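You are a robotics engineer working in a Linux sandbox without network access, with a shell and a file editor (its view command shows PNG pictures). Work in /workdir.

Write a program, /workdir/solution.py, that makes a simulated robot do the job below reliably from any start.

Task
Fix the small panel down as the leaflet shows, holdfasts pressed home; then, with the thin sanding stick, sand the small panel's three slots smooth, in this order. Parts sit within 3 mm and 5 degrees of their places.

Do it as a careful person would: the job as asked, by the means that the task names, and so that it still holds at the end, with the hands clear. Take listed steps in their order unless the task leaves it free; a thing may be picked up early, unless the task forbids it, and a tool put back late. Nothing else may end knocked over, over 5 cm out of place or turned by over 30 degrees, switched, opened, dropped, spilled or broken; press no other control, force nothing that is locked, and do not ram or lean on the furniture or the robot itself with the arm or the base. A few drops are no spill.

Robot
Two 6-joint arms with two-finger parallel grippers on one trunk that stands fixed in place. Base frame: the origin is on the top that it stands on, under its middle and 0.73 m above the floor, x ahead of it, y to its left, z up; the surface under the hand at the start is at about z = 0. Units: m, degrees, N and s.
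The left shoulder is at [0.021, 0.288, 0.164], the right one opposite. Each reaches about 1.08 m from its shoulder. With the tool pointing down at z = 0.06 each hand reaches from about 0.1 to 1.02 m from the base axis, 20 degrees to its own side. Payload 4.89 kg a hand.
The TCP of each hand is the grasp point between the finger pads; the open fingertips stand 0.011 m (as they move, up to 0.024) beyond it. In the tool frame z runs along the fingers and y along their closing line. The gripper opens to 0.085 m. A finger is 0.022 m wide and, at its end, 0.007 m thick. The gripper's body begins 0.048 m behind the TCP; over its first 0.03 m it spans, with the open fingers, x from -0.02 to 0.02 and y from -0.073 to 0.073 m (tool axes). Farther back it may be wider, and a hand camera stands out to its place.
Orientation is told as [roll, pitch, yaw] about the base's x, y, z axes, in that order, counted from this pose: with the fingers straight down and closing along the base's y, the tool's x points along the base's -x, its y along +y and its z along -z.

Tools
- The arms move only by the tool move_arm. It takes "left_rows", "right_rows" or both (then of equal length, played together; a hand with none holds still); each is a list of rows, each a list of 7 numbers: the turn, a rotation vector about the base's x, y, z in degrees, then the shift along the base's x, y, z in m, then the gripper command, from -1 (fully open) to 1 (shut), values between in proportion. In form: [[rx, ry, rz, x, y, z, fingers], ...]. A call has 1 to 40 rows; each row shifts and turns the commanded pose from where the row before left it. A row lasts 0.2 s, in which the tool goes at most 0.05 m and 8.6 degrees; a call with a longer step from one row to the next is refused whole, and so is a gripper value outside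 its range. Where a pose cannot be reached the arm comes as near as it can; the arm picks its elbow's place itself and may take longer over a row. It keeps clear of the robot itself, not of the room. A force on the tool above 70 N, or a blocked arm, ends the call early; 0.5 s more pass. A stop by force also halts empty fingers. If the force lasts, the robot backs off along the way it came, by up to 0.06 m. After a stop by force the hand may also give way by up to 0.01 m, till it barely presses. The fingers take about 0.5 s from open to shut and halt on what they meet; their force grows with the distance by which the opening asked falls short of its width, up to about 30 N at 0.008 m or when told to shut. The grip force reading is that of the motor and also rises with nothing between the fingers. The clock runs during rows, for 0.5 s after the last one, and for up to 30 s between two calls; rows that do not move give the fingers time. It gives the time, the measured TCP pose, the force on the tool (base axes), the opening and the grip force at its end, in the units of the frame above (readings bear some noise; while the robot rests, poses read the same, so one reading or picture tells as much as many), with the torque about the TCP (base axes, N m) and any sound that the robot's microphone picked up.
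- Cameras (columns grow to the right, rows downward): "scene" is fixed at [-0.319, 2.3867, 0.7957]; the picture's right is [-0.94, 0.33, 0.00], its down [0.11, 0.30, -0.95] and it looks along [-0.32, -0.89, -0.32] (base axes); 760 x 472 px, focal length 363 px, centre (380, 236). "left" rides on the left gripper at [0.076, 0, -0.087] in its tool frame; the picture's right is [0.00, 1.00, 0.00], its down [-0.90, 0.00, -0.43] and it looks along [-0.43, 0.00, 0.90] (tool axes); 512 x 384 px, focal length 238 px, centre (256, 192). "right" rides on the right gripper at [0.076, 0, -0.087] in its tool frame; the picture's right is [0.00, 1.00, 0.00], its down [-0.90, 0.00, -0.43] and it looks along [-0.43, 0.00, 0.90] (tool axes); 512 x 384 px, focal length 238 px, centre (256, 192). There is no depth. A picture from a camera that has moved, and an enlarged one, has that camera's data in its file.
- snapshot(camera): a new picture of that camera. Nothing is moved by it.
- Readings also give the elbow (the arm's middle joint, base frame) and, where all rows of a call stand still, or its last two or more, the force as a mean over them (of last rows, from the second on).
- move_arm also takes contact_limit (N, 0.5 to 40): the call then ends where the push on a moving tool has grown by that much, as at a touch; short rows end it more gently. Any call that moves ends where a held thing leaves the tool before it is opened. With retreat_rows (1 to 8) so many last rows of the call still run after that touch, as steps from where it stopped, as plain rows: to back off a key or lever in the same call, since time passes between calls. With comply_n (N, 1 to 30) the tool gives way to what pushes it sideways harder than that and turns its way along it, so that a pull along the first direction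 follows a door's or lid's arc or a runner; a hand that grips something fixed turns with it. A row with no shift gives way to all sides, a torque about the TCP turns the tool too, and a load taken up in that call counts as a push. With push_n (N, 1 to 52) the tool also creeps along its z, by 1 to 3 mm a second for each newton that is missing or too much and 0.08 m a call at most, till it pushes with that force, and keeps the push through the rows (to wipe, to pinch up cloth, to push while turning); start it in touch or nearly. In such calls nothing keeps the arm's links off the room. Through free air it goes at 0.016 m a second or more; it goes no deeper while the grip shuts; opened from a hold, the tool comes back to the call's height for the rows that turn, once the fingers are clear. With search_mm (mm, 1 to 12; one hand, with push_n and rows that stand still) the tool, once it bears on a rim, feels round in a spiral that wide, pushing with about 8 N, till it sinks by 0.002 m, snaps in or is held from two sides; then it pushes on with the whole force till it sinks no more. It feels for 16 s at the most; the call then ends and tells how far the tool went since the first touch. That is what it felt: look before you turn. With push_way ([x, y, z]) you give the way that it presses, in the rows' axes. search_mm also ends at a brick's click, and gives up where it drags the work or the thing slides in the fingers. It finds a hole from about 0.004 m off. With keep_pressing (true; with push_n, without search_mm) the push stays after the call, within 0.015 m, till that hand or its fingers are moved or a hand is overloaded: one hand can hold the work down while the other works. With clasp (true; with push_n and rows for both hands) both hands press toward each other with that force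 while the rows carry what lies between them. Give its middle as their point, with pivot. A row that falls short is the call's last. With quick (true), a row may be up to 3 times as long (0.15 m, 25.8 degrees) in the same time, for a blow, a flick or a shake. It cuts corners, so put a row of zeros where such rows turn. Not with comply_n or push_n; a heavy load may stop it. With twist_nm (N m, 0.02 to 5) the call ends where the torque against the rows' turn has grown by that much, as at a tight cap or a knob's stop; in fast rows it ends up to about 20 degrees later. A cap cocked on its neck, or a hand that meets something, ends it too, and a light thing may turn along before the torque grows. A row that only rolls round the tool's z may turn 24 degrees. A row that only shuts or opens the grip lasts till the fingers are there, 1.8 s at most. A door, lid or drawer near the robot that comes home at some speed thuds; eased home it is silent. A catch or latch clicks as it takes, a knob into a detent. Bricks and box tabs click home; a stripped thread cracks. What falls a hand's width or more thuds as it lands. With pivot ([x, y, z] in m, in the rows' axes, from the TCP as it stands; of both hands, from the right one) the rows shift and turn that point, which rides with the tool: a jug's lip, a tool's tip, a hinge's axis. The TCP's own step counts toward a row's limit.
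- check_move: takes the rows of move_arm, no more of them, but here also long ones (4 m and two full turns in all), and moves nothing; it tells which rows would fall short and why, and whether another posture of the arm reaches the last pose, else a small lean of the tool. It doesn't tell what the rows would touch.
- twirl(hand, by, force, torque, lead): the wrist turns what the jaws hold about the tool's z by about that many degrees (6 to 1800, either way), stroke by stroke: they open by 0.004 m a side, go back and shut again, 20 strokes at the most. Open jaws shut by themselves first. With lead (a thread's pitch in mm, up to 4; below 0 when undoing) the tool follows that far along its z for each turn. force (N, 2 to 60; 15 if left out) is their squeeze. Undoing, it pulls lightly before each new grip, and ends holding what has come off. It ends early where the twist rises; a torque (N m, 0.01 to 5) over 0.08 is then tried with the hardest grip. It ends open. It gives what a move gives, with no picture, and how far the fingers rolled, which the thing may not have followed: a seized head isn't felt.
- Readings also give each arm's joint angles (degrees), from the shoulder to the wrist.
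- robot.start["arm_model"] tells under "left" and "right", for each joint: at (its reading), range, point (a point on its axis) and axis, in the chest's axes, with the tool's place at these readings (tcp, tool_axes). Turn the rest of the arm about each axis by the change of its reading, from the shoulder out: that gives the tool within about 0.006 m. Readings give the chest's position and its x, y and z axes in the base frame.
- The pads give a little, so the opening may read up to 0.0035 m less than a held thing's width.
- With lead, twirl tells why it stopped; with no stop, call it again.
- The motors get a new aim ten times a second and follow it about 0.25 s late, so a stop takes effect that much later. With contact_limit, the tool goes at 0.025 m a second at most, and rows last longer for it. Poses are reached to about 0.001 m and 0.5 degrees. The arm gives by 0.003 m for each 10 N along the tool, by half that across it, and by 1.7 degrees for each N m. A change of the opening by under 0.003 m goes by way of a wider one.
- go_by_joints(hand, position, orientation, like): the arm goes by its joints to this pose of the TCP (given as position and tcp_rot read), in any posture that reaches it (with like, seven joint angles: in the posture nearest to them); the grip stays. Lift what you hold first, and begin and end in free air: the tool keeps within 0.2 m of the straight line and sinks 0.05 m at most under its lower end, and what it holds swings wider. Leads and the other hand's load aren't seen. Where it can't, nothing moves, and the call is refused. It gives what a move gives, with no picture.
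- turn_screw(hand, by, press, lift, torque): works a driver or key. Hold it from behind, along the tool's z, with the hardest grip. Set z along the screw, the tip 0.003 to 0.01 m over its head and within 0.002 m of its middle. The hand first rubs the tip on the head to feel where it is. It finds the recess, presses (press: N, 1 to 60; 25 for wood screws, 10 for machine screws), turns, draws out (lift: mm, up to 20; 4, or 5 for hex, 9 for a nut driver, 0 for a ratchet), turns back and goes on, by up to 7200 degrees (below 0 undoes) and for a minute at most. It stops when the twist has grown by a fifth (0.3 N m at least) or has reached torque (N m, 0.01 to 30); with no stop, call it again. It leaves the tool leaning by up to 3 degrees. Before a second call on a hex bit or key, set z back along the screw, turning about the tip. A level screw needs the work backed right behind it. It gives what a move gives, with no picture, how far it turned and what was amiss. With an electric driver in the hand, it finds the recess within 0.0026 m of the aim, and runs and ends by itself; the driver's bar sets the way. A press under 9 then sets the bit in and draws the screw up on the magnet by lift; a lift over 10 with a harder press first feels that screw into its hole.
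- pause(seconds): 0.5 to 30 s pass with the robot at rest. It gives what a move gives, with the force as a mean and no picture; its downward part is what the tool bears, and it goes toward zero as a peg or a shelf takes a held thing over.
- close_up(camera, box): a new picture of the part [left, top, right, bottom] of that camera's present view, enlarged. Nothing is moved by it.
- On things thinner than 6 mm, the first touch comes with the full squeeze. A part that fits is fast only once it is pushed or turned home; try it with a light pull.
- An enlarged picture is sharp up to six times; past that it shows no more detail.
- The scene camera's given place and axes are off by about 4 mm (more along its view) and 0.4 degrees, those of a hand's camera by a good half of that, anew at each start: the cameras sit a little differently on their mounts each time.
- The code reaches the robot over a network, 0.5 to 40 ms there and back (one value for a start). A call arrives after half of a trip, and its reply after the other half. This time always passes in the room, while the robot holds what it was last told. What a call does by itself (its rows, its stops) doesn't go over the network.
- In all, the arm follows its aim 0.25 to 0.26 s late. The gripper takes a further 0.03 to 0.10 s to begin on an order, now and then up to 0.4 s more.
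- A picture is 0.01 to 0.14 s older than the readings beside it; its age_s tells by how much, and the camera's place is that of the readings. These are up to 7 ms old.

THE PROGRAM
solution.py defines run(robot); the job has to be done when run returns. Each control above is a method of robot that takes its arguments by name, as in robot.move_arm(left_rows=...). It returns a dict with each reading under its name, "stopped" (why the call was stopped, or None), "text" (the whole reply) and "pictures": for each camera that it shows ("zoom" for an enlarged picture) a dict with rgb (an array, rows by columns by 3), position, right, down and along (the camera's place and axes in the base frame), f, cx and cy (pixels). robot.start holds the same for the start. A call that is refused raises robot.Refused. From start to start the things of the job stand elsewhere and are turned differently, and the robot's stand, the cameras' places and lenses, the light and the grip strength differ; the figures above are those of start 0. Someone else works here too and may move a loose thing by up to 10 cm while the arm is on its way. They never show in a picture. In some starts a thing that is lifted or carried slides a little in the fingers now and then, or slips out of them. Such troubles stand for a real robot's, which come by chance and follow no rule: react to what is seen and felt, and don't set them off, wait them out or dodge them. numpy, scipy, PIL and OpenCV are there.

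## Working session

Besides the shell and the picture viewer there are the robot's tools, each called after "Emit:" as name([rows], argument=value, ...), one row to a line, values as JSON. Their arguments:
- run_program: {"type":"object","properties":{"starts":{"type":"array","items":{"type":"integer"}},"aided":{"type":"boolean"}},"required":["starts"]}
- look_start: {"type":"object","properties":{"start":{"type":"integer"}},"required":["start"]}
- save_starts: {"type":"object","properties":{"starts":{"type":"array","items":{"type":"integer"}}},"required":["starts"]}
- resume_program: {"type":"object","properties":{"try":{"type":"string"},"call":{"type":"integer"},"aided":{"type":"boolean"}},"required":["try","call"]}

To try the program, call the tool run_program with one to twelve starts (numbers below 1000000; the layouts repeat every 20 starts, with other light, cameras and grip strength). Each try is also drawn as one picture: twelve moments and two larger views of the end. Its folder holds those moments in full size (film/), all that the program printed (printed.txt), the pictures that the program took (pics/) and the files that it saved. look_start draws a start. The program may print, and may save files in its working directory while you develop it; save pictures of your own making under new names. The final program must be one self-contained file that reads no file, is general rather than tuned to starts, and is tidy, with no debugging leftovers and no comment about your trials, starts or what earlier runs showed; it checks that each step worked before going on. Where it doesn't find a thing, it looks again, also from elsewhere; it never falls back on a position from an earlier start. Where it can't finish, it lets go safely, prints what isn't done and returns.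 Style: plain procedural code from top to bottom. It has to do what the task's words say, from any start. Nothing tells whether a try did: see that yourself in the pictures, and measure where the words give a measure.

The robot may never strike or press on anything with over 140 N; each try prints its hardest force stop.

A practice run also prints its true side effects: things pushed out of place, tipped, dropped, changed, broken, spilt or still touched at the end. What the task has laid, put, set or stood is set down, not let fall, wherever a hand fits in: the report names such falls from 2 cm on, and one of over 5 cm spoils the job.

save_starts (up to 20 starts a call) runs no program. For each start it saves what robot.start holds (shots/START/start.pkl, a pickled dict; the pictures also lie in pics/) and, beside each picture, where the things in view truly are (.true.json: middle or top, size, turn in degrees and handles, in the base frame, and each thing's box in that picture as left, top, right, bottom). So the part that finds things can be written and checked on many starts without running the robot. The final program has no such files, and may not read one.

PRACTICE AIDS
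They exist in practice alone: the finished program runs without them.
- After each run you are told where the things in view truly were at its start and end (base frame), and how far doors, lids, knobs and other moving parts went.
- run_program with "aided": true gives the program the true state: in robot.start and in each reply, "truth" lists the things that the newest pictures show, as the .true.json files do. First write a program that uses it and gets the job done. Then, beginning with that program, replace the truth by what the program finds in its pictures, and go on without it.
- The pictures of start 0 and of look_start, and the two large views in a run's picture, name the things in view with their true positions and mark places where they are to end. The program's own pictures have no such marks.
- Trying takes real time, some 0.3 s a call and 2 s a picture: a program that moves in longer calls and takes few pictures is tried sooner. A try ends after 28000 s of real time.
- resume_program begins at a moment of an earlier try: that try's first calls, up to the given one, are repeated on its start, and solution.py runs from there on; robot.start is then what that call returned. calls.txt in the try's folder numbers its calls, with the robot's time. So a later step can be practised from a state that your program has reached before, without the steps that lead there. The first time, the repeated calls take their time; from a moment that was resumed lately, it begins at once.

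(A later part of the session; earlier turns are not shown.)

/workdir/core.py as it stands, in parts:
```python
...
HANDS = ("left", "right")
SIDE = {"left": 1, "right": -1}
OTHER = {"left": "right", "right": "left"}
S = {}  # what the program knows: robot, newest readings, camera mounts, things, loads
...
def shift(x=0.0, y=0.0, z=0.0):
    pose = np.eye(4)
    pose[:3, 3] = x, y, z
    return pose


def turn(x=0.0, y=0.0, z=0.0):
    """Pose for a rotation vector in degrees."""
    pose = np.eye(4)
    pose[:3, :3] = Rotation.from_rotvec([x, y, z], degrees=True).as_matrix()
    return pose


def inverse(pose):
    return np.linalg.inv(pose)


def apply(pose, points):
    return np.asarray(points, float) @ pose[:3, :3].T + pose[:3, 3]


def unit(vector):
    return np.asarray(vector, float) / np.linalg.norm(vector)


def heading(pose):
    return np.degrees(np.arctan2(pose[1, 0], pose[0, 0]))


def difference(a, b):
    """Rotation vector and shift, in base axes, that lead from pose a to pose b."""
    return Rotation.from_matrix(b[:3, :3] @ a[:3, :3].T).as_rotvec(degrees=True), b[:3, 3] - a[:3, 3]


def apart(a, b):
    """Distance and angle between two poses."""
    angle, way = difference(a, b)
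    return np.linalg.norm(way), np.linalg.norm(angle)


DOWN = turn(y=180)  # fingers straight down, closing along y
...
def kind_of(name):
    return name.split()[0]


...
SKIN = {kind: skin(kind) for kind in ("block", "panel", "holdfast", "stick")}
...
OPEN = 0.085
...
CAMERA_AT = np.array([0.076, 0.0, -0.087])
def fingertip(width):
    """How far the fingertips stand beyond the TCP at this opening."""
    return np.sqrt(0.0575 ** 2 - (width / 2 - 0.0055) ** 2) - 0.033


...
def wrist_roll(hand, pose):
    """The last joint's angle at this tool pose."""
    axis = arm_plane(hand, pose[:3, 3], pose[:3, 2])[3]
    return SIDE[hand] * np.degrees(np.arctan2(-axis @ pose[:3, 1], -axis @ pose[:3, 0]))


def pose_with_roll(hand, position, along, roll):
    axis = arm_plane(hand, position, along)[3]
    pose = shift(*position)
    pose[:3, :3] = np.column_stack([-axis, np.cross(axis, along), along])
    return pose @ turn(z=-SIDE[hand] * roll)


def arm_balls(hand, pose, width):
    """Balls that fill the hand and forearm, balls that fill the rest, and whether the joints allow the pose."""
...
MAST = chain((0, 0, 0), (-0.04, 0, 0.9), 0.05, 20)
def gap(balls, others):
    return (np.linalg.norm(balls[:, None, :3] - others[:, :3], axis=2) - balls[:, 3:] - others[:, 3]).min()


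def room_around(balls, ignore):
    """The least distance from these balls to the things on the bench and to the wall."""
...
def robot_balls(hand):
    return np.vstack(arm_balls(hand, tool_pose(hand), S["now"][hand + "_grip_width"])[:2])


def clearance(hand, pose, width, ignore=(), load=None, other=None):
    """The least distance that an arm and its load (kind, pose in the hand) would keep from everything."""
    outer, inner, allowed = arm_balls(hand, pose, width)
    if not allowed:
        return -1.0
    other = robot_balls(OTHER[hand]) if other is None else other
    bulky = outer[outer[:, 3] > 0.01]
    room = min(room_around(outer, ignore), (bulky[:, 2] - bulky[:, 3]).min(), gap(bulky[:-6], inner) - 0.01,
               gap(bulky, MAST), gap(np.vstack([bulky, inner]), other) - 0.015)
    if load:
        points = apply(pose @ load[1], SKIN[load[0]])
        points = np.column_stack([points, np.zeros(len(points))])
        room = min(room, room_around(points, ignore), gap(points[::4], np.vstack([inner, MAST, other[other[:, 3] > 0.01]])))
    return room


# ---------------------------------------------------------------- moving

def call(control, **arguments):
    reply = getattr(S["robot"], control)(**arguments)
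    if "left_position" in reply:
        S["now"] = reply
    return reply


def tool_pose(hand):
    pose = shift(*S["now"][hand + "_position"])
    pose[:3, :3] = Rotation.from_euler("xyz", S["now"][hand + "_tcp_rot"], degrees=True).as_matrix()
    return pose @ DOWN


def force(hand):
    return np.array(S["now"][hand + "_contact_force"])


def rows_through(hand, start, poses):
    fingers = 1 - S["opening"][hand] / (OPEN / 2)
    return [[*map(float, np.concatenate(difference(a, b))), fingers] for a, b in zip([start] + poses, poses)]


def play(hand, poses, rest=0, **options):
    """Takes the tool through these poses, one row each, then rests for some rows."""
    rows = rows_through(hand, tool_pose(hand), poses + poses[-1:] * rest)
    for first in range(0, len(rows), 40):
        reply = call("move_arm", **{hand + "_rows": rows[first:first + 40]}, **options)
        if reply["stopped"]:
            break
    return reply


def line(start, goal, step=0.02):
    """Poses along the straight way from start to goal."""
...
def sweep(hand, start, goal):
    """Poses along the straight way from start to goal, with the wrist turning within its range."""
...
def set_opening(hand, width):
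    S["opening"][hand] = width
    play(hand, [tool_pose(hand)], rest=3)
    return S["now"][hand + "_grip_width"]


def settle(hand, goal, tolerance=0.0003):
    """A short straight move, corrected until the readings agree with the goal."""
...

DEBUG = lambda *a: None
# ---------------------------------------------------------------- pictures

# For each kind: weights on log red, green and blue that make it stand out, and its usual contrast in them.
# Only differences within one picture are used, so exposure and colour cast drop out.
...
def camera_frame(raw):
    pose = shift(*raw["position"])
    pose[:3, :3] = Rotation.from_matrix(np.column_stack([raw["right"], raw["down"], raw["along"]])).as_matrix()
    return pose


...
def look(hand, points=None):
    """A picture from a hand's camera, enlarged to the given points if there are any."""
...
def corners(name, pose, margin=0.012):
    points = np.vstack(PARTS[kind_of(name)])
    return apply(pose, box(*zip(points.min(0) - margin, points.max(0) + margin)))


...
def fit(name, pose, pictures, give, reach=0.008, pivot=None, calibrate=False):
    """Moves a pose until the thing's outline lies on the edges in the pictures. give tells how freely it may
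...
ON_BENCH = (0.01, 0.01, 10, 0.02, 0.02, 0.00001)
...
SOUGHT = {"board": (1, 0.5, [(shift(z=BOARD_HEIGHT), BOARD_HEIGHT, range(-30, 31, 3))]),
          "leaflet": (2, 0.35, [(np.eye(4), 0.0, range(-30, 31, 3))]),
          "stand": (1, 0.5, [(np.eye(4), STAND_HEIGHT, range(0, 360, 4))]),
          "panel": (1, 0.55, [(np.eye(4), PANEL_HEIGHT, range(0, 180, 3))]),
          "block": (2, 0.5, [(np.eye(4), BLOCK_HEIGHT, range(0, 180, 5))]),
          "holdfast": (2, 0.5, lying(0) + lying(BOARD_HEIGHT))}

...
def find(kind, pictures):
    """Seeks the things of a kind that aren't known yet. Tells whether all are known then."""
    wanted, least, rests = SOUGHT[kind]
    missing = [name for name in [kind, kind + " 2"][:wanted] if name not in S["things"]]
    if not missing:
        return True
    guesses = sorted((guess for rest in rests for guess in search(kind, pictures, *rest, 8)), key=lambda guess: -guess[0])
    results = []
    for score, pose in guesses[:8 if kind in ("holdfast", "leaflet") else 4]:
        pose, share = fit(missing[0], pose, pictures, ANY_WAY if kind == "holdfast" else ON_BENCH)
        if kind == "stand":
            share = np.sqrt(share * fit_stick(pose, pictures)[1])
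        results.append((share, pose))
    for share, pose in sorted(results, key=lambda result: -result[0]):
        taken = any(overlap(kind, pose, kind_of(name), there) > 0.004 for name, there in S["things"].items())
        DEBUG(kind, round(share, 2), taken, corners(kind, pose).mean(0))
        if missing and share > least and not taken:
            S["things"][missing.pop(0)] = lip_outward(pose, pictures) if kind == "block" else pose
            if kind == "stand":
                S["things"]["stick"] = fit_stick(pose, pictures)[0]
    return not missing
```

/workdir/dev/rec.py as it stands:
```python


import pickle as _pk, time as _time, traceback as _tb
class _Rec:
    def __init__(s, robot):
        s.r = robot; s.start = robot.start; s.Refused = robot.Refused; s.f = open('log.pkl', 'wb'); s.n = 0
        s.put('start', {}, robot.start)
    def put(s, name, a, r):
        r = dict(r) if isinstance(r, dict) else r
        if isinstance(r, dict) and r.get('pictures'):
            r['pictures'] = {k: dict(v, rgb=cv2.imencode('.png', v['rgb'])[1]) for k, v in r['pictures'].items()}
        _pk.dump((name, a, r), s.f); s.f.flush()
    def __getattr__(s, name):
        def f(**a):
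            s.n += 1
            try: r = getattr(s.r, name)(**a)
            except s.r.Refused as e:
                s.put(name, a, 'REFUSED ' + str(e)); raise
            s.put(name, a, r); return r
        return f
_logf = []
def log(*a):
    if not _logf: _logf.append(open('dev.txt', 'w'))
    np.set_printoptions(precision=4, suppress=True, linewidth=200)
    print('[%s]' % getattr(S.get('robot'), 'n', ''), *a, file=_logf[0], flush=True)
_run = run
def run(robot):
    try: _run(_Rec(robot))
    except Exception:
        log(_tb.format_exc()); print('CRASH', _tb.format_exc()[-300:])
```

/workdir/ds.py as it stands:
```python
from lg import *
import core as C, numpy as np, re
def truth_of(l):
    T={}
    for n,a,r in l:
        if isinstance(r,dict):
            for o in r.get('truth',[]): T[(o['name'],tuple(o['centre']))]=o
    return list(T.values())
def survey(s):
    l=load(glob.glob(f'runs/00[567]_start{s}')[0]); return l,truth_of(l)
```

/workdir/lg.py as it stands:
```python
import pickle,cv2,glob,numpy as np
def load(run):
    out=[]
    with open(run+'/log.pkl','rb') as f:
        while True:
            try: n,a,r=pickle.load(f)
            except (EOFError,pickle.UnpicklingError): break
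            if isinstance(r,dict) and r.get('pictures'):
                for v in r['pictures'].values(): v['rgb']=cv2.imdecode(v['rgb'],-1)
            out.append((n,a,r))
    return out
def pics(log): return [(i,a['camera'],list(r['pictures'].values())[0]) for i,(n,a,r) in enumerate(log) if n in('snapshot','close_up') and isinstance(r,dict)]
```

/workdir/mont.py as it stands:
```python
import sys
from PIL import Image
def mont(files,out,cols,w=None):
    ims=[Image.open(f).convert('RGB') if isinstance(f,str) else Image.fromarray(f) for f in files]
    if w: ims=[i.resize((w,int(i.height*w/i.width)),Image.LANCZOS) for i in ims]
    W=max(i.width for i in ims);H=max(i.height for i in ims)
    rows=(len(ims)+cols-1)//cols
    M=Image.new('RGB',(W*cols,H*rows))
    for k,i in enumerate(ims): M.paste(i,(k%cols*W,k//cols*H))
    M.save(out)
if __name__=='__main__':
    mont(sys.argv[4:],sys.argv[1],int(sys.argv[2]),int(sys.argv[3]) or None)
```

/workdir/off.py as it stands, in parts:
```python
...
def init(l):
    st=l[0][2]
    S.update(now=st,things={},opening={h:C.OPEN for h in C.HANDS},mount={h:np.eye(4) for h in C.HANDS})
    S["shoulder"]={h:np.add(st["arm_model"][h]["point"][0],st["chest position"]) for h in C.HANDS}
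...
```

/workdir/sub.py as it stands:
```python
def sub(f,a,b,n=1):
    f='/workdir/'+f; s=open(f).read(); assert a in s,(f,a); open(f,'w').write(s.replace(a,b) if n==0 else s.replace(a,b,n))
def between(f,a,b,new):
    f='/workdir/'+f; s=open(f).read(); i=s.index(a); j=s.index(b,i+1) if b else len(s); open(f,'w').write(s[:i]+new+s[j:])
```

View /workdir/v/a.png

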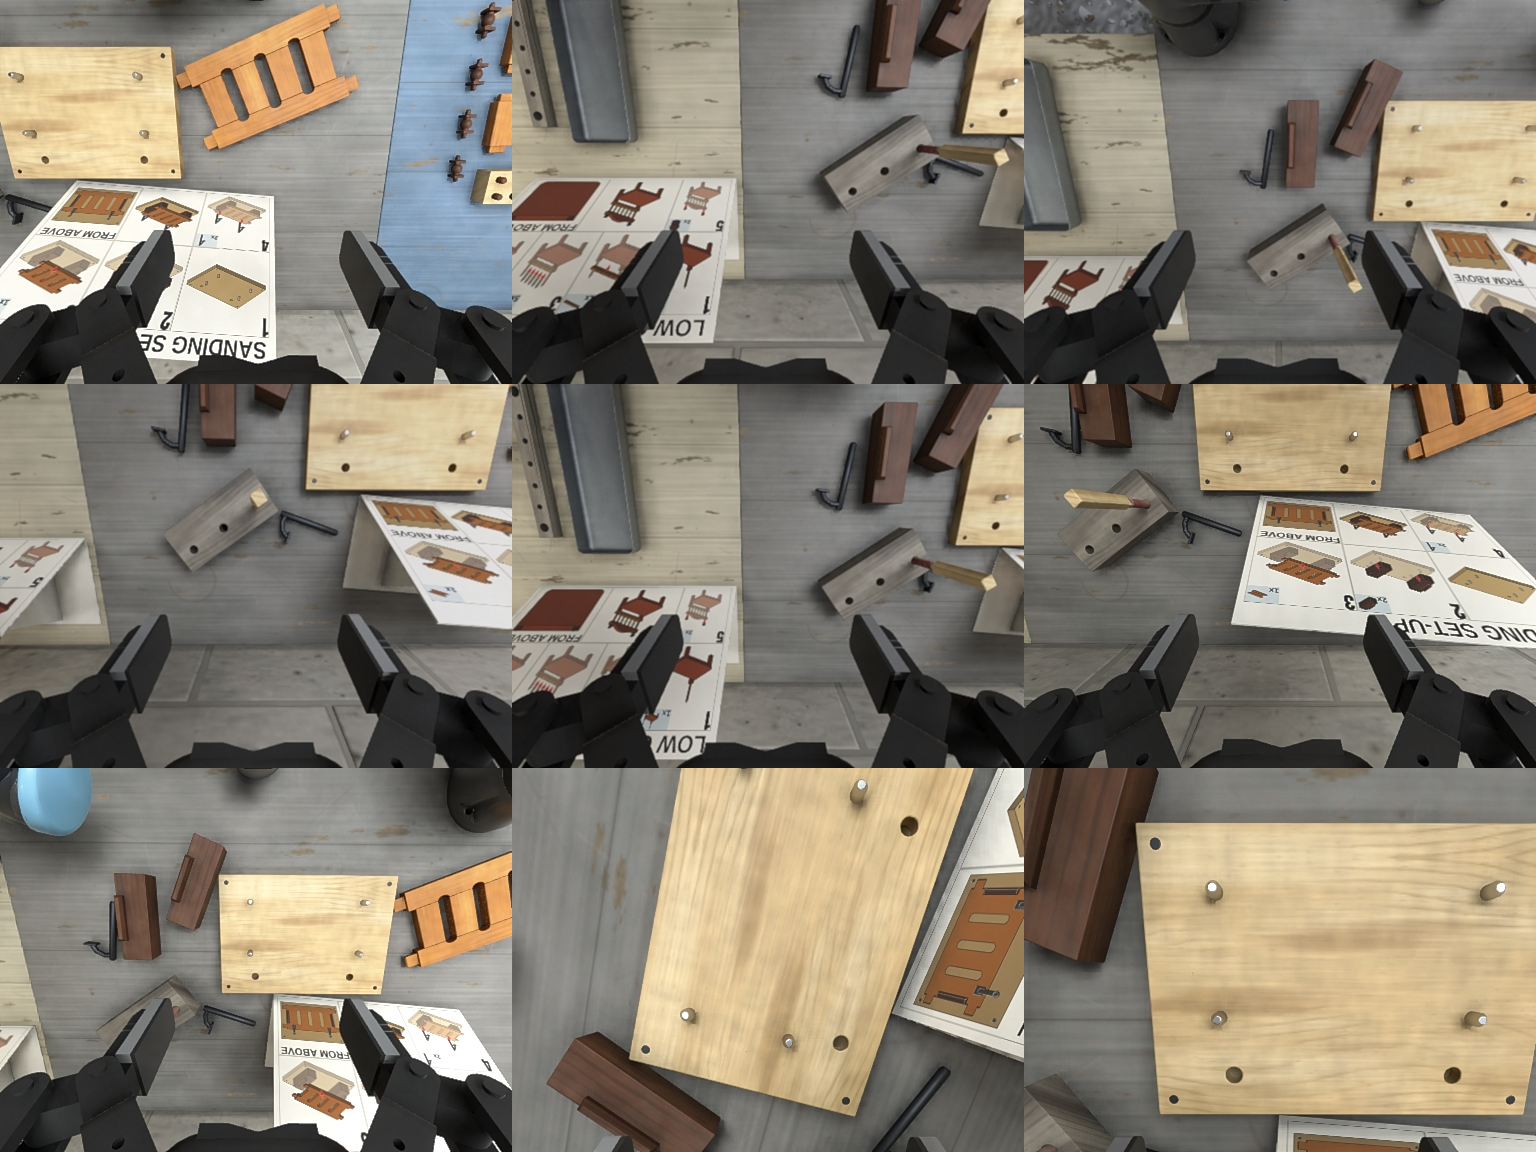

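```bash
cd /workdir && python3 - <<'EOF'
from sub import *
sub('src/3_vision.py','\n\nDEBUG = lambda *a: None\n','\n\n')
sub('src/3_vision.py','        DEBUG(kind, round(share, 2), taken, corners(kind, pose).mean(0))\n','        log("  guess", kind, round(share, 2), taken, corners(kind, pose).mean(0))\n')
sub('src/3_vision.py','"leaflet": (2, 0.35,','"leaflet": (2, 0.45,')
sub('src/3_vision.py','"holdfast": (2, 0.5,','"holdfast": (2, 0.6,')
between('src/2_arm.py','def clearance(','# ---------------------------------------------------------------- moving','''def clearance(hand, pose, width, ignore=(), load=None, other=None):
    """The least distance that an arm and its load (name, pose in the hand) would keep from everything.
    The places of fingers and load are known better than the arm's, so their distances count for more."""
    outer, inner, allowed = arm_balls(hand, pose, width)
    if not allowed:
        return -1.0
    other = robot_balls(OTHER[hand]) if other is None else other
    fingers, bulky = outer[outer[:, 3] < 0.01], outer[outer[:, 3] > 0.01]
    room = min(3 * room_around(fingers, ignore), room_around(bulky, ignore), (bulky[:, 2] - bulky[:, 3]).min(),
               gap(bulky[:-6], inner) - 0.01, gap(bulky, MAST), gap(np.vstack([bulky, inner]), other) - 0.01)
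    if load:
        points = apply(pose @ load[1], SKIN[kind_of(load[0])])
        points = np.column_stack([points, np.zeros(len(points))])
        room = min(room, 2 * room_around(points, ignore), 2 * points[:, 2].min(),
                   gap(points[::4], np.vstack([inner, MAST, other[other[:, 3] > 0.01]])))
    return room


''')
between('src/2_arm.py','def call(control','def tool_pose','''class Trouble(Exception):
    """A step did not go as it should."""


def call(control, **arguments):
    try:
        reply = getattr(S["robot"], control)(**arguments)
    except S["robot"].Refused as why:
        raise Trouble(f"the robot refused a call: {why}")
    if "left_position" in reply:
        S["now"] = reply
    return reply


''')
sub('src/2_arm.py','''def force(hand):''','''def grip_width(hand):
    return S["now"][hand + "_grip_width"]


def force(hand):''')
sub('src/2_arm.py','tool_pose(hand), S["now"][hand + "_grip_width"])[:2])','tool_pose(hand), grip_width(hand))[:2])')
sub('src/2_arm.py','''    return S["now"][hand + "_grip_width"]


def settle''','''    return grip_width(hand)


def settle''')
sub('src/2_arm.py','''        if reply["stopped"]:
            break
    return reply


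def line''','''        log("   ", hand, len(rows), options, tool_pose(hand)[:3, 3], "F", force(hand), "w", grip_width(hand), reply["stopped"] or "", reply.get("sound", ""))
        if reply["stopped"]:
            break
    return reply


def line''')
open('src/2_arm.py','a').write('''

def raised(pose, height):
    return shift(z=max(height - pose[2, 3], 0)) @ pose


def routes(hand, start, goal):
    """Ways from start to goal, the low and direct ones first."""
    roll = (wrist_roll(hand, start) + wrist_roll(hand, goal)) / 2
    for via in (None, (0.33, 0.1), (0.36, 0.3), (0.25, 0.0), (0.45, 0.15)):
        for height in (0, 0.13, 0.17, 0.22, 0.28, 0.34, 0.41):
            stops = [start, raised(start, height), raised(goal, height), goal]
            if via:
                place = [via[0], via[1] * SIDE[hand], max(height, min(start[2, 3], goal[2, 3]))]
                stops.insert(2, pose_with_roll(hand, np.array(place), np.array([0, 0, -1.0]), roll))
            legs = [sweep(hand, a, b) for a, b in zip(stops, stops[1:]) if not np.allclose(a, b)]
            if None not in legs:
                yield sum(legs, []) or [goal]


def within_reach(hand, poses):
    rows = rows_through(hand, tool_pose(hand), poses[::-(len(poses) // 40 + 1)][::-1])
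    return hand + " hand would fall short" not in call("check_move", **{hand + "_rows": rows})


def travel(hand, goal):
    """Takes a hand to a pose by a way that keeps clear of everything."""
    start, other = tool_pose(hand), robot_balls(OTHER[hand])

    def room(pose):
        return clearance(hand, pose, grip_width(hand), load=S["load"][hand], other=other)

    ends = [(end, room(end)) for end in (start, goal)]
    for margin, growth in ((0.03, 0.25), (0.015, 0.1), (0.005, 0.03)):
        for poses in routes(hand, start, goal):
            if all(room(pose) > min([margin] + [there - 0.003 + growth * apart(pose, end)[0] for end, there in ends])
                   for pose in poses) and within_reach(hand, poses):
                log("travel", hand, goal[:3, 3], "margin", margin, "rows", len(poses), "top", max(p[2, 3] for p in poses), "ends", ends[0][1], ends[1][1])
                stopped = play(hand, poses, rest=2)["stopped"]
                if stopped or not np.less(apart(tool_pose(hand), goal), (0.012, 4)).all():
                    raise Trouble(f"the {hand} hand did not get through: {stopped or 'it fell short'}")
                return
    raise Trouble(f"the {hand} hand has no free way")
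''')
EOF
cat > build.sh <<'EOF'
#!/bin/bash
# usage: build.sh [dev tail files...]   (no tails: final program, log lines stripped)
cd /workdir; cat src/*.py > core.py
if [ $# -eq 0 ]; then grep -v '^ *log(' core.py > solution.py; else cat core.py "$@" > solution.py; fi
echo 'log = lambda *a: None' >> core.py
python3 -c "import solution"
EOF
cat > src/4_survey.py <<'EOF'


# ---------------------------------------------------------------- looking about

def gaze(target, distance, yaw=0.0, slant=0.0):
    """The tool pose whose camera looks at a point from a distance, clear of the fingers."""
    return (shift(*target) @ turn(z=yaw) @ turn(y=slant) @ shift(z=distance)
            @ turn(y=11) @ DOWN @ shift(*-CAMERA_AT))


def parking(hand):
    return gaze((0.34, 0.48 * SIDE[hand], 0), 0.5)


def park(hand):
    if apart(tool_pose(hand), parking(hand))[0] > 0.02:
        travel(hand, parking(hand))


def view_from(hand, pose, points=None):
    park(OTHER[hand])
    travel(hand, pose)
    return look(hand, points)


# Places from above which the bench is searched: a first round, and a second for what that did not find.
ROUNDS = [[("left", 0.36, 0.42, 0), ("left", 0.24, 0.12, 0), ("left", 0.5, 0.08, 0), ("right", 0.45, -0.45, 0),
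           ("right", 0.27, -0.33, 0), ("right", 0.19, -0.1, 0), ("right", 0.5, -0.17, 0)],
          [("right", 0.58, -0.33, 40), ("right", 0.36, -0.2, -40), ("right", 0.3, -0.55, -60), ("left", 0.17, 0.0, 0),
           ("left", 0.38, 0.2, 40), ("left", 0.55, 0.32, -40), ("left", 0.27, 0.5, 60)]]


def overview(places):
    return [view_from(hand, gaze((x, y, 0), 0.5, yaw)) for hand, x, y, yaw in places]


def calibrate(pictures):
    """Measures the board and how both cameras sit on their mounts, from several sides."""
    board = S["things"]["board"]
    close = [view_from(hand, gaze(board[:3, 3], 0.38, yaw, slant), corners("board", board))
             for hand in ("right", "left") for yaw, slant in ((-70, -22), (0, 12), (70, -22))]
    for _ in range(2):
        board, share = fit("board", board, pictures + close, ON_BENCH, calibrate=True)
    log("board", board[:3, 3], heading(board), share, [difference(np.eye(4), S["mount"][h]) for h in HANDS])
    if share < SOUGHT["board"][1]:
        raise Trouble("the board could not be measured")
    S["things"]["board"], S["calibrated"] = board, True
    return close


def survey():
    """Finds everything on the bench. What was known is kept only where the new pictures bear it out."""
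    pictures = []
    for places in ROUNDS:
        pictures += overview(places)
        if not find("board", pictures):
            continue
        if not S["calibrated"]:
            find("leaflet", pictures)
            calibrate(pictures)
        if all([find(kind, pictures) for kind in ("stand", "panel", "block", "holdfast")]):
            break
    log("things", [(n, p[:3, 3].round(4), round(heading(p), 1)) for n, p in S["things"].items()])


def begin(robot):
    start = robot.start
    S.update(robot=robot, now=start, things={}, calibrated=False, shoulder={}, lens={}, opening={}, load={}, mount={})
    for hand in HANDS:
        raw = start["pictures"][hand]
        S["shoulder"][hand] = np.add(start["arm_model"][hand]["point"][0], start["chest position"])
        S["lens"][hand] = {"f": raw["f"], "centre": np.array([raw["cx"], raw["cy"]]),
                           "on tool": inverse(tool_pose(hand)) @ camera_frame(raw)}
        S["opening"][hand], S["load"][hand], S["mount"][hand] = OPEN, None, np.eye(4)
    for hand in HANDS:
        play(hand, line(tool_pose(hand), raised(tool_pose(hand), 0.36)))
EOF
cat > src/5_handling.py <<'EOF'


# ---------------------------------------------------------------- taking and setting down

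HOVER = 0.09
WIDTH = {"block": 0.056, "panel": 0.044, "holdfast": 0.013, "stick": 0.015}
HEAD_GRASPS = [shift(-0.004, 0, 0.114) @ turn(z=flip) @ DOWN for flip in (0, 180)]


def grasps(name):
    """Ways to hold a thing: tool pose in its frame, opening beforehand, and how awkward each is."""
    kind, pose = kind_of(name), S["things"][name]
    for flip, tilt in itertools.product((0, 180), (0, 15, -15, 30, -30, 45, -45)):
        hand = turn(z=flip) @ turn(y=tilt) @ DOWN
        corner = 0.011 * np.sin(np.radians(abs(tilt)))
        if kind == "block":
            for x, opening in itertools.product((0, 0.02, -0.02, 0.04, -0.04), (0.074, 0.064)):
                yield shift(x, 0, 0.047) @ hand, opening, abs(tilt) / 30 + abs(x) * 30 + (opening < 0.07)
        elif kind == "panel" and abs(tilt) <= 30:
            for y in (-0.033, 0.033):
                yield shift(0, y, 0.003 + corner) @ hand @ shift(z=-fingertip(WIDTH[kind])), 0.054, abs(tilt) / 15
        elif kind == "holdfast":
            along = unit(np.cross([0, 0, 1], pose[2, :3]))
            level = np.eye(4)
            level[:3, :3] = np.column_stack([[0, 0, 1], along, np.cross([0, 0, 1], along)])
            for z, opening in itertools.product((0.062, 0.048, 0.072, 0.034), (0.032, 0.022)):
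                tip = shift(z=z) @ level @ shift(z=corner - 0.0055)
                yield tip @ hand @ shift(z=-fingertip(WIDTH[kind])), opening, abs(tilt) / 15 + abs(z - 0.062) * 50 + (opening < 0.03)
        elif kind == "stick" and abs(tilt) <= 30:
            yield shift(z=0.168) @ hand, 0.036, abs(tilt) / 5


def hover_over(pose):
    return pose @ shift(z=-HOVER)


def room_to_work(hand, pose, opening, ignore):
    """The room that an arm has at a pose and on its way there, with the other arm parked."""
    other = np.vstack(arm_balls(OTHER[hand], parking(OTHER[hand]), OPEN)[:2])
    room = np.inf
    for way in (np.eye(4), shift(z=-HOVER / 3), shift(z=-HOVER)):
        if room > 0:
            room = min(room, clearance(hand, pose @ way, opening, ignore, other=other))
    return min(room, clearance(hand, shift(z=0.06) @ pose, opening, ignore, other=other)) if room > 0 else room


def best_grasp(names, targets=(None,), hands=HANDS):
    """The roomiest way to take one of the things so that the hand can also bring it to one of the targets:
    name, hand, grasp, opening and target. None if there is no way."""
    best, best_score = None, -np.inf
    options = [(awkward, name, grasp, opening) for name in names for grasp, opening, awkward in grasps(name)]
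    for awkward, name, grasp, opening in sorted(options, key=lambda option: option[0]):
        if 0.02 - 0.004 * awkward < best_score:
            break
        pose = S["things"][name] @ grasp
        for hand in hands:
            room_here = room_to_work(hand, pose, opening, [name])
            for target in targets if room_here > 0.003 else ():
                room = room_here if target is None else min(room_here, room_to_work(hand, target @ grasp, opening, [name]))
                strain = abs(wrist_roll(hand, pose)) / 1e5 + np.linalg.norm(pose[:3, 3] - S["shoulder"][hand]) / 400
                score = min(room, 0.02) - 0.004 * awkward - strain
                if room > 0.003 and score > best_score:
                    best, best_score = (name, hand, grasp, opening, target), score
                    S["room"] = room, awkward
    return best
EOF
./build.sh dev/rec.py 2>&1 | tail -1
cat > t5.py <<'EOF'
from off import *
import sys
l=load('runs/005_start0'); init(l); S['load']={h:None for h in C.HANDS}
def desc(b):
    if b is None: return 'NONE'
    n,h,g,o,t=b; p=S['things'][n]@g
    return '%s %s tilt%d room%.0f awk%.1f'%(n[:3],h[0],np.degrees(np.arccos(-p[2,2])),S['room'][0]*1000,S['room'][1])
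for s in range(20):
    S['things'],S['mount']=pickle.load(open(f'v/things{s}.pkl','rb')); T=S['things']; B=T['board']; t=time.time()
    out=[]
    targets=[B@C.shift(C.WORK_X,0.11),B@C.shift(C.WORK_X,-0.11)@C.turn(z=180)]
    names=[n for n in T if n.startswith('block')]
    while names:
        b=C.best_grasp(names,targets); out.append(desc(b))
        if b is None: out.append('any:'+desc(C.best_grasp(names))); break
        names.remove(b[0]); T[b[0]]=b[4]; targets=[x for x in targets if x is not b[4]]
    P=B@C.shift(C.WORK_X,0,0.05)
    b=C.best_grasp(['panel'],[P,P@C.turn(z=180)]); out.append(desc(b)); T['panel']=P
    names=[n for n in T if n.startswith('hold')]
    while names:
        b=C.best_grasp(names); out.append(desc(b))
        if b is None: break
        names.remove(b[0]); del T[b[0]]
    out.append(desc(C.best_grasp(['stick'],[P@C.shift(0,0,-0.03)])))
    print(s,' | '.join(out),'%.0fs'%(time.time()-t),flush=True)
EOF
OMP_NUM_THREADS=1 python3 t5.py
```

```text
NameError: name 'run' is not defined
0 blo r tilt0 room21 awk0.0 | blo r tilt0 room47 awk0.0 | pan r tilt0 room24 awk0.0 | NONE | sti l tilt0 room95 awk0.0 2s
1 blo r tilt0 room15 awk0.0 | blo r tilt0 room39 awk0.0 | pan r tilt0 room29 awk0.0 | NONE | sti r tilt0 room91 awk0.0 6s
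2 blo r tilt0 room21 awk0.0 | blo r tilt29 room34 awk1.6 | pan r tilt0 room29 awk0.0 | NONE | sti r tilt0 room91 awk0.0 2s
3 blo r tilt0 room21 awk0.0 | blo r tilt29 room18 awk2.2 | pan l tilt0 room22 awk0.0 | NONE | sti r tilt0 room91 awk0.0 3s
4 blo r tilt0 room19 awk1.2 | blo r tilt15 room20 awk0.5 | pan l tilt0 room29 awk0.0 | NONE | sti r tilt0 room84 awk0.0 6s
5 blo r tilt0 room22 awk0.0 | NONE | any:NONE | pan l tilt0 room29 awk0.0 | NONE | sti r tilt0 room91 awk0.0 5s
6 blo r tilt14 room42 awk0.5 | blo r tilt15 room21 awk0.5 | pan l tilt0 room29 awk0.0 | NONE | sti r tilt0 room91 awk0.0 3s
7 blo l tilt0 room32 awk0.0 | blo r tilt14 room44 awk0.5 | pan l tilt0 room21 awk0.0 | NONE | sti r tilt0 room91 awk0.0 3s
8 blo l tilt0 room21 awk0.0 | blo r tilt30 room18 awk2.2 | pan l tilt0 room27 awk0.0 | NONE | sti r tilt0 room102 awk0.0 5s
9 blo r tilt0 room28 awk0.0 | blo r tilt0 room22 awk0.0 | pan l tilt15 room36 awk1.0 | NONE | sti r tilt0 room68 awk0.0 4s
10 blo r tilt0 room21 awk0.0 | blo r tilt15 room39 awk0.5 | pan l tilt0 room29 awk0.0 | NONE | sti r tilt0 room94 awk0.0 3s
11 blo r tilt0 room29 awk0.0 | blo r tilt0 room32 awk0.0 | pan l tilt0 room29 awk0.0 | NONE | sti r tilt0 room102 awk0.0 3s
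12 blo r tilt0 room44 awk0.0 | pan l tilt0 room38 awk0.0 | NONE | sti r tilt0 room72 awk0.0 2s
13 blo r tilt0 room15 awk0.0 | blo r tilt14 room42 awk0.5 | pan l tilt0 room29 awk0.0 | NONE | sti r tilt0 room91 awk0.0 4s
14 blo r tilt15 room14 awk0.5 | blo r tilt0 room40 awk0.0 | pan l tilt0 room29 awk0.0 | NONE | sti r tilt0 room97 awk0.0 10s
15 blo r tilt0 room40 awk0.0 | blo r tilt44 room23 awk2.7 | pan l tilt0 room20 awk0.0 | NONE | sti r tilt0 room101 awk0.0 3s
16 blo r tilt0 room18 awk0.0 | blo l tilt0 room15 awk0.0 | pan l tilt0 room29 awk0.0 | NONE | sti r tilt0 room91 awk0.0 4s
17 blo r tilt0 room35 awk0.0 | blo r tilt15 room25 awk0.5 | pan l tilt0 room29 awk0.0 | NONE | sti r tilt0 room91 awk0.0 2s
18 blo r tilt0 room21 awk0.0 | blo r tilt14 room44 awk0.5 | pan l tilt0 room29 awk0.0 | NONE | sti r tilt0 room97 awk0.0 2s
19 blo r tilt0 room21 awk0.0 | blo r tilt44 room26 awk2.1 | pan l tilt0 room29 awk0.0 | NONE | sti r tilt0 room86 awk0.0 2s
```

```bash
cd /workdir && python3 - <<'EOF'
from sub import *
sub('src/5_handling.py','''            along = unit(np.cross([0, 0, 1], pose[2, :3]))
            level = np.eye(4)
            level[:3, :3] = np.column_stack([[0, 0, 1], along, np.cross([0, 0, 1], along)])''','''            across = unit(np.cross(pose[2, :3], [0, 0, 1]))
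            level = np.eye(4)
            level[:3, :3] = np.column_stack([[0, 0, 1], across, np.cross([0, 0, 1], across)])''')
EOF
./build.sh; OMP_NUM_THREADS=1 python3 t5.py | cut -d'|' -f4-5; OMP_NUM_THREADS=1 python3 -c "
from off import *
from mont import mont
ims=[]
for s in (5,12,4,11,15,7):
    P,T=survey(s); ims.append(P[2]['rgb'])
    th,m=pickle.load(open(f'v/things{s}.pkl','rb'))
    print(s,[(n,p[:2,3].round(3),round(C.heading(p))) for n,p in th.items() if n[:3] in('blo','hol')])
mont(ims,'v/a.png',3)
"
```

```text
 hol r tilt0 room37 awk0.0 | hol r tilt0 room6 awk0.7 
 hol l tilt0 room28 awk0.0 | hol l tilt1 room22 awk0.5 
 hol r tilt15 room21 awk1.0 | NONE 
 hol r tilt0 room36 awk0.0 | hol l tilt5 room20 awk0.0 
 hol r tilt1 room36 awk0.0 | hol r tilt30 room17 awk3.4 
 pan l tilt0 room29 awk0.0 | hol r tilt16 room21 awk2.4 
 hol r tilt0 room18 awk0.0 | hol r tilt14 room19 awk1.0 
 hol r tilt0 room26 awk0.0 | hol r tilt0 room8 awk0.0 
 hol r tilt11 room9 awk1.0 | hol r tilt43 room11 awk4.4 
 hol r tilt0 room19 awk0.0 | hol r tilt0 room6 awk0.0 
 hol r tilt0 room38 awk0.0 | hol l tilt0 room19 awk0.0 
 hol r tilt12 room17 awk1.5 | hol l tilt13 room12 awk0.7 
 NONE | sti r tilt0 room72 awk0.0 1s
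 hol r tilt0 room37 awk0.0 | hol r tilt0 room24 awk0.0 
 hol r tilt0 room20 awk1.4 | hol r tilt1 room4 awk1.5 
 hol r tilt0 room37 awk0.0 | hol l tilt0 room11 awk0.0 
 hol r tilt0 room36 awk0.0 | hol l tilt0 room21 awk0.0 
 hol l tilt0 room21 awk0.0 | hol l tilt0 room37 awk0.0 
 hol r tilt0 room37 awk0.0 | hol r tilt14 room5 awk2.5 
 hol r tilt0 room37 awk0.0 | hol l tilt0 room12 awk0.0 
5 [('block', array([ 0.172, -0.288]), -36), ('block 2', array([ 0.281, -0.126]), 178), ('holdfast', array([ 0.552, -0.375]), -173), ('holdfast 2', array([0.502, 0.136]), 164)]
12 [('block', array([ 0.368, -0.322]), 100), ('holdfast', array([ 0.203, -0.481]), 176), ('holdfast 2', array([ 0.331, -0.486]), 110)]
4 [('block', array([ 0.241, -0.319]), 176), ('block 2', array([ 0.17 , -0.223]), -3), ('holdfast', array([ 0.359, -0.496]), -176), ('holdfast 2', array([ 0.37 , -0.212]), -170)]
11 [('block', array([ 0.312, -0.363]), -174), ('block 2', array([ 0.355, -0.484]), 171), ('holdfast', array([ 0.465, -0.165]), 143), ('holdfast 2', array([ 0.308, -0.329]), 126)]
15 [('block', array([ 0.122, -0.278]), 179), ('block 2', array([ 0.292, -0.15 ]), -150), ('holdfast', array([0.505, 0.033]), -107), ('holdfast 2', array([ 0.507, -0.449]), -113)]
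7 [('block', array([ 0.156, -0.052]), 103), ('block 2', array([ 0.291, -0.38 ]), -10), ('holdfast', array([0.498, 0.094]), -60), ('holdfast 2', array([ 0.567, -0.266]), 170)]
```

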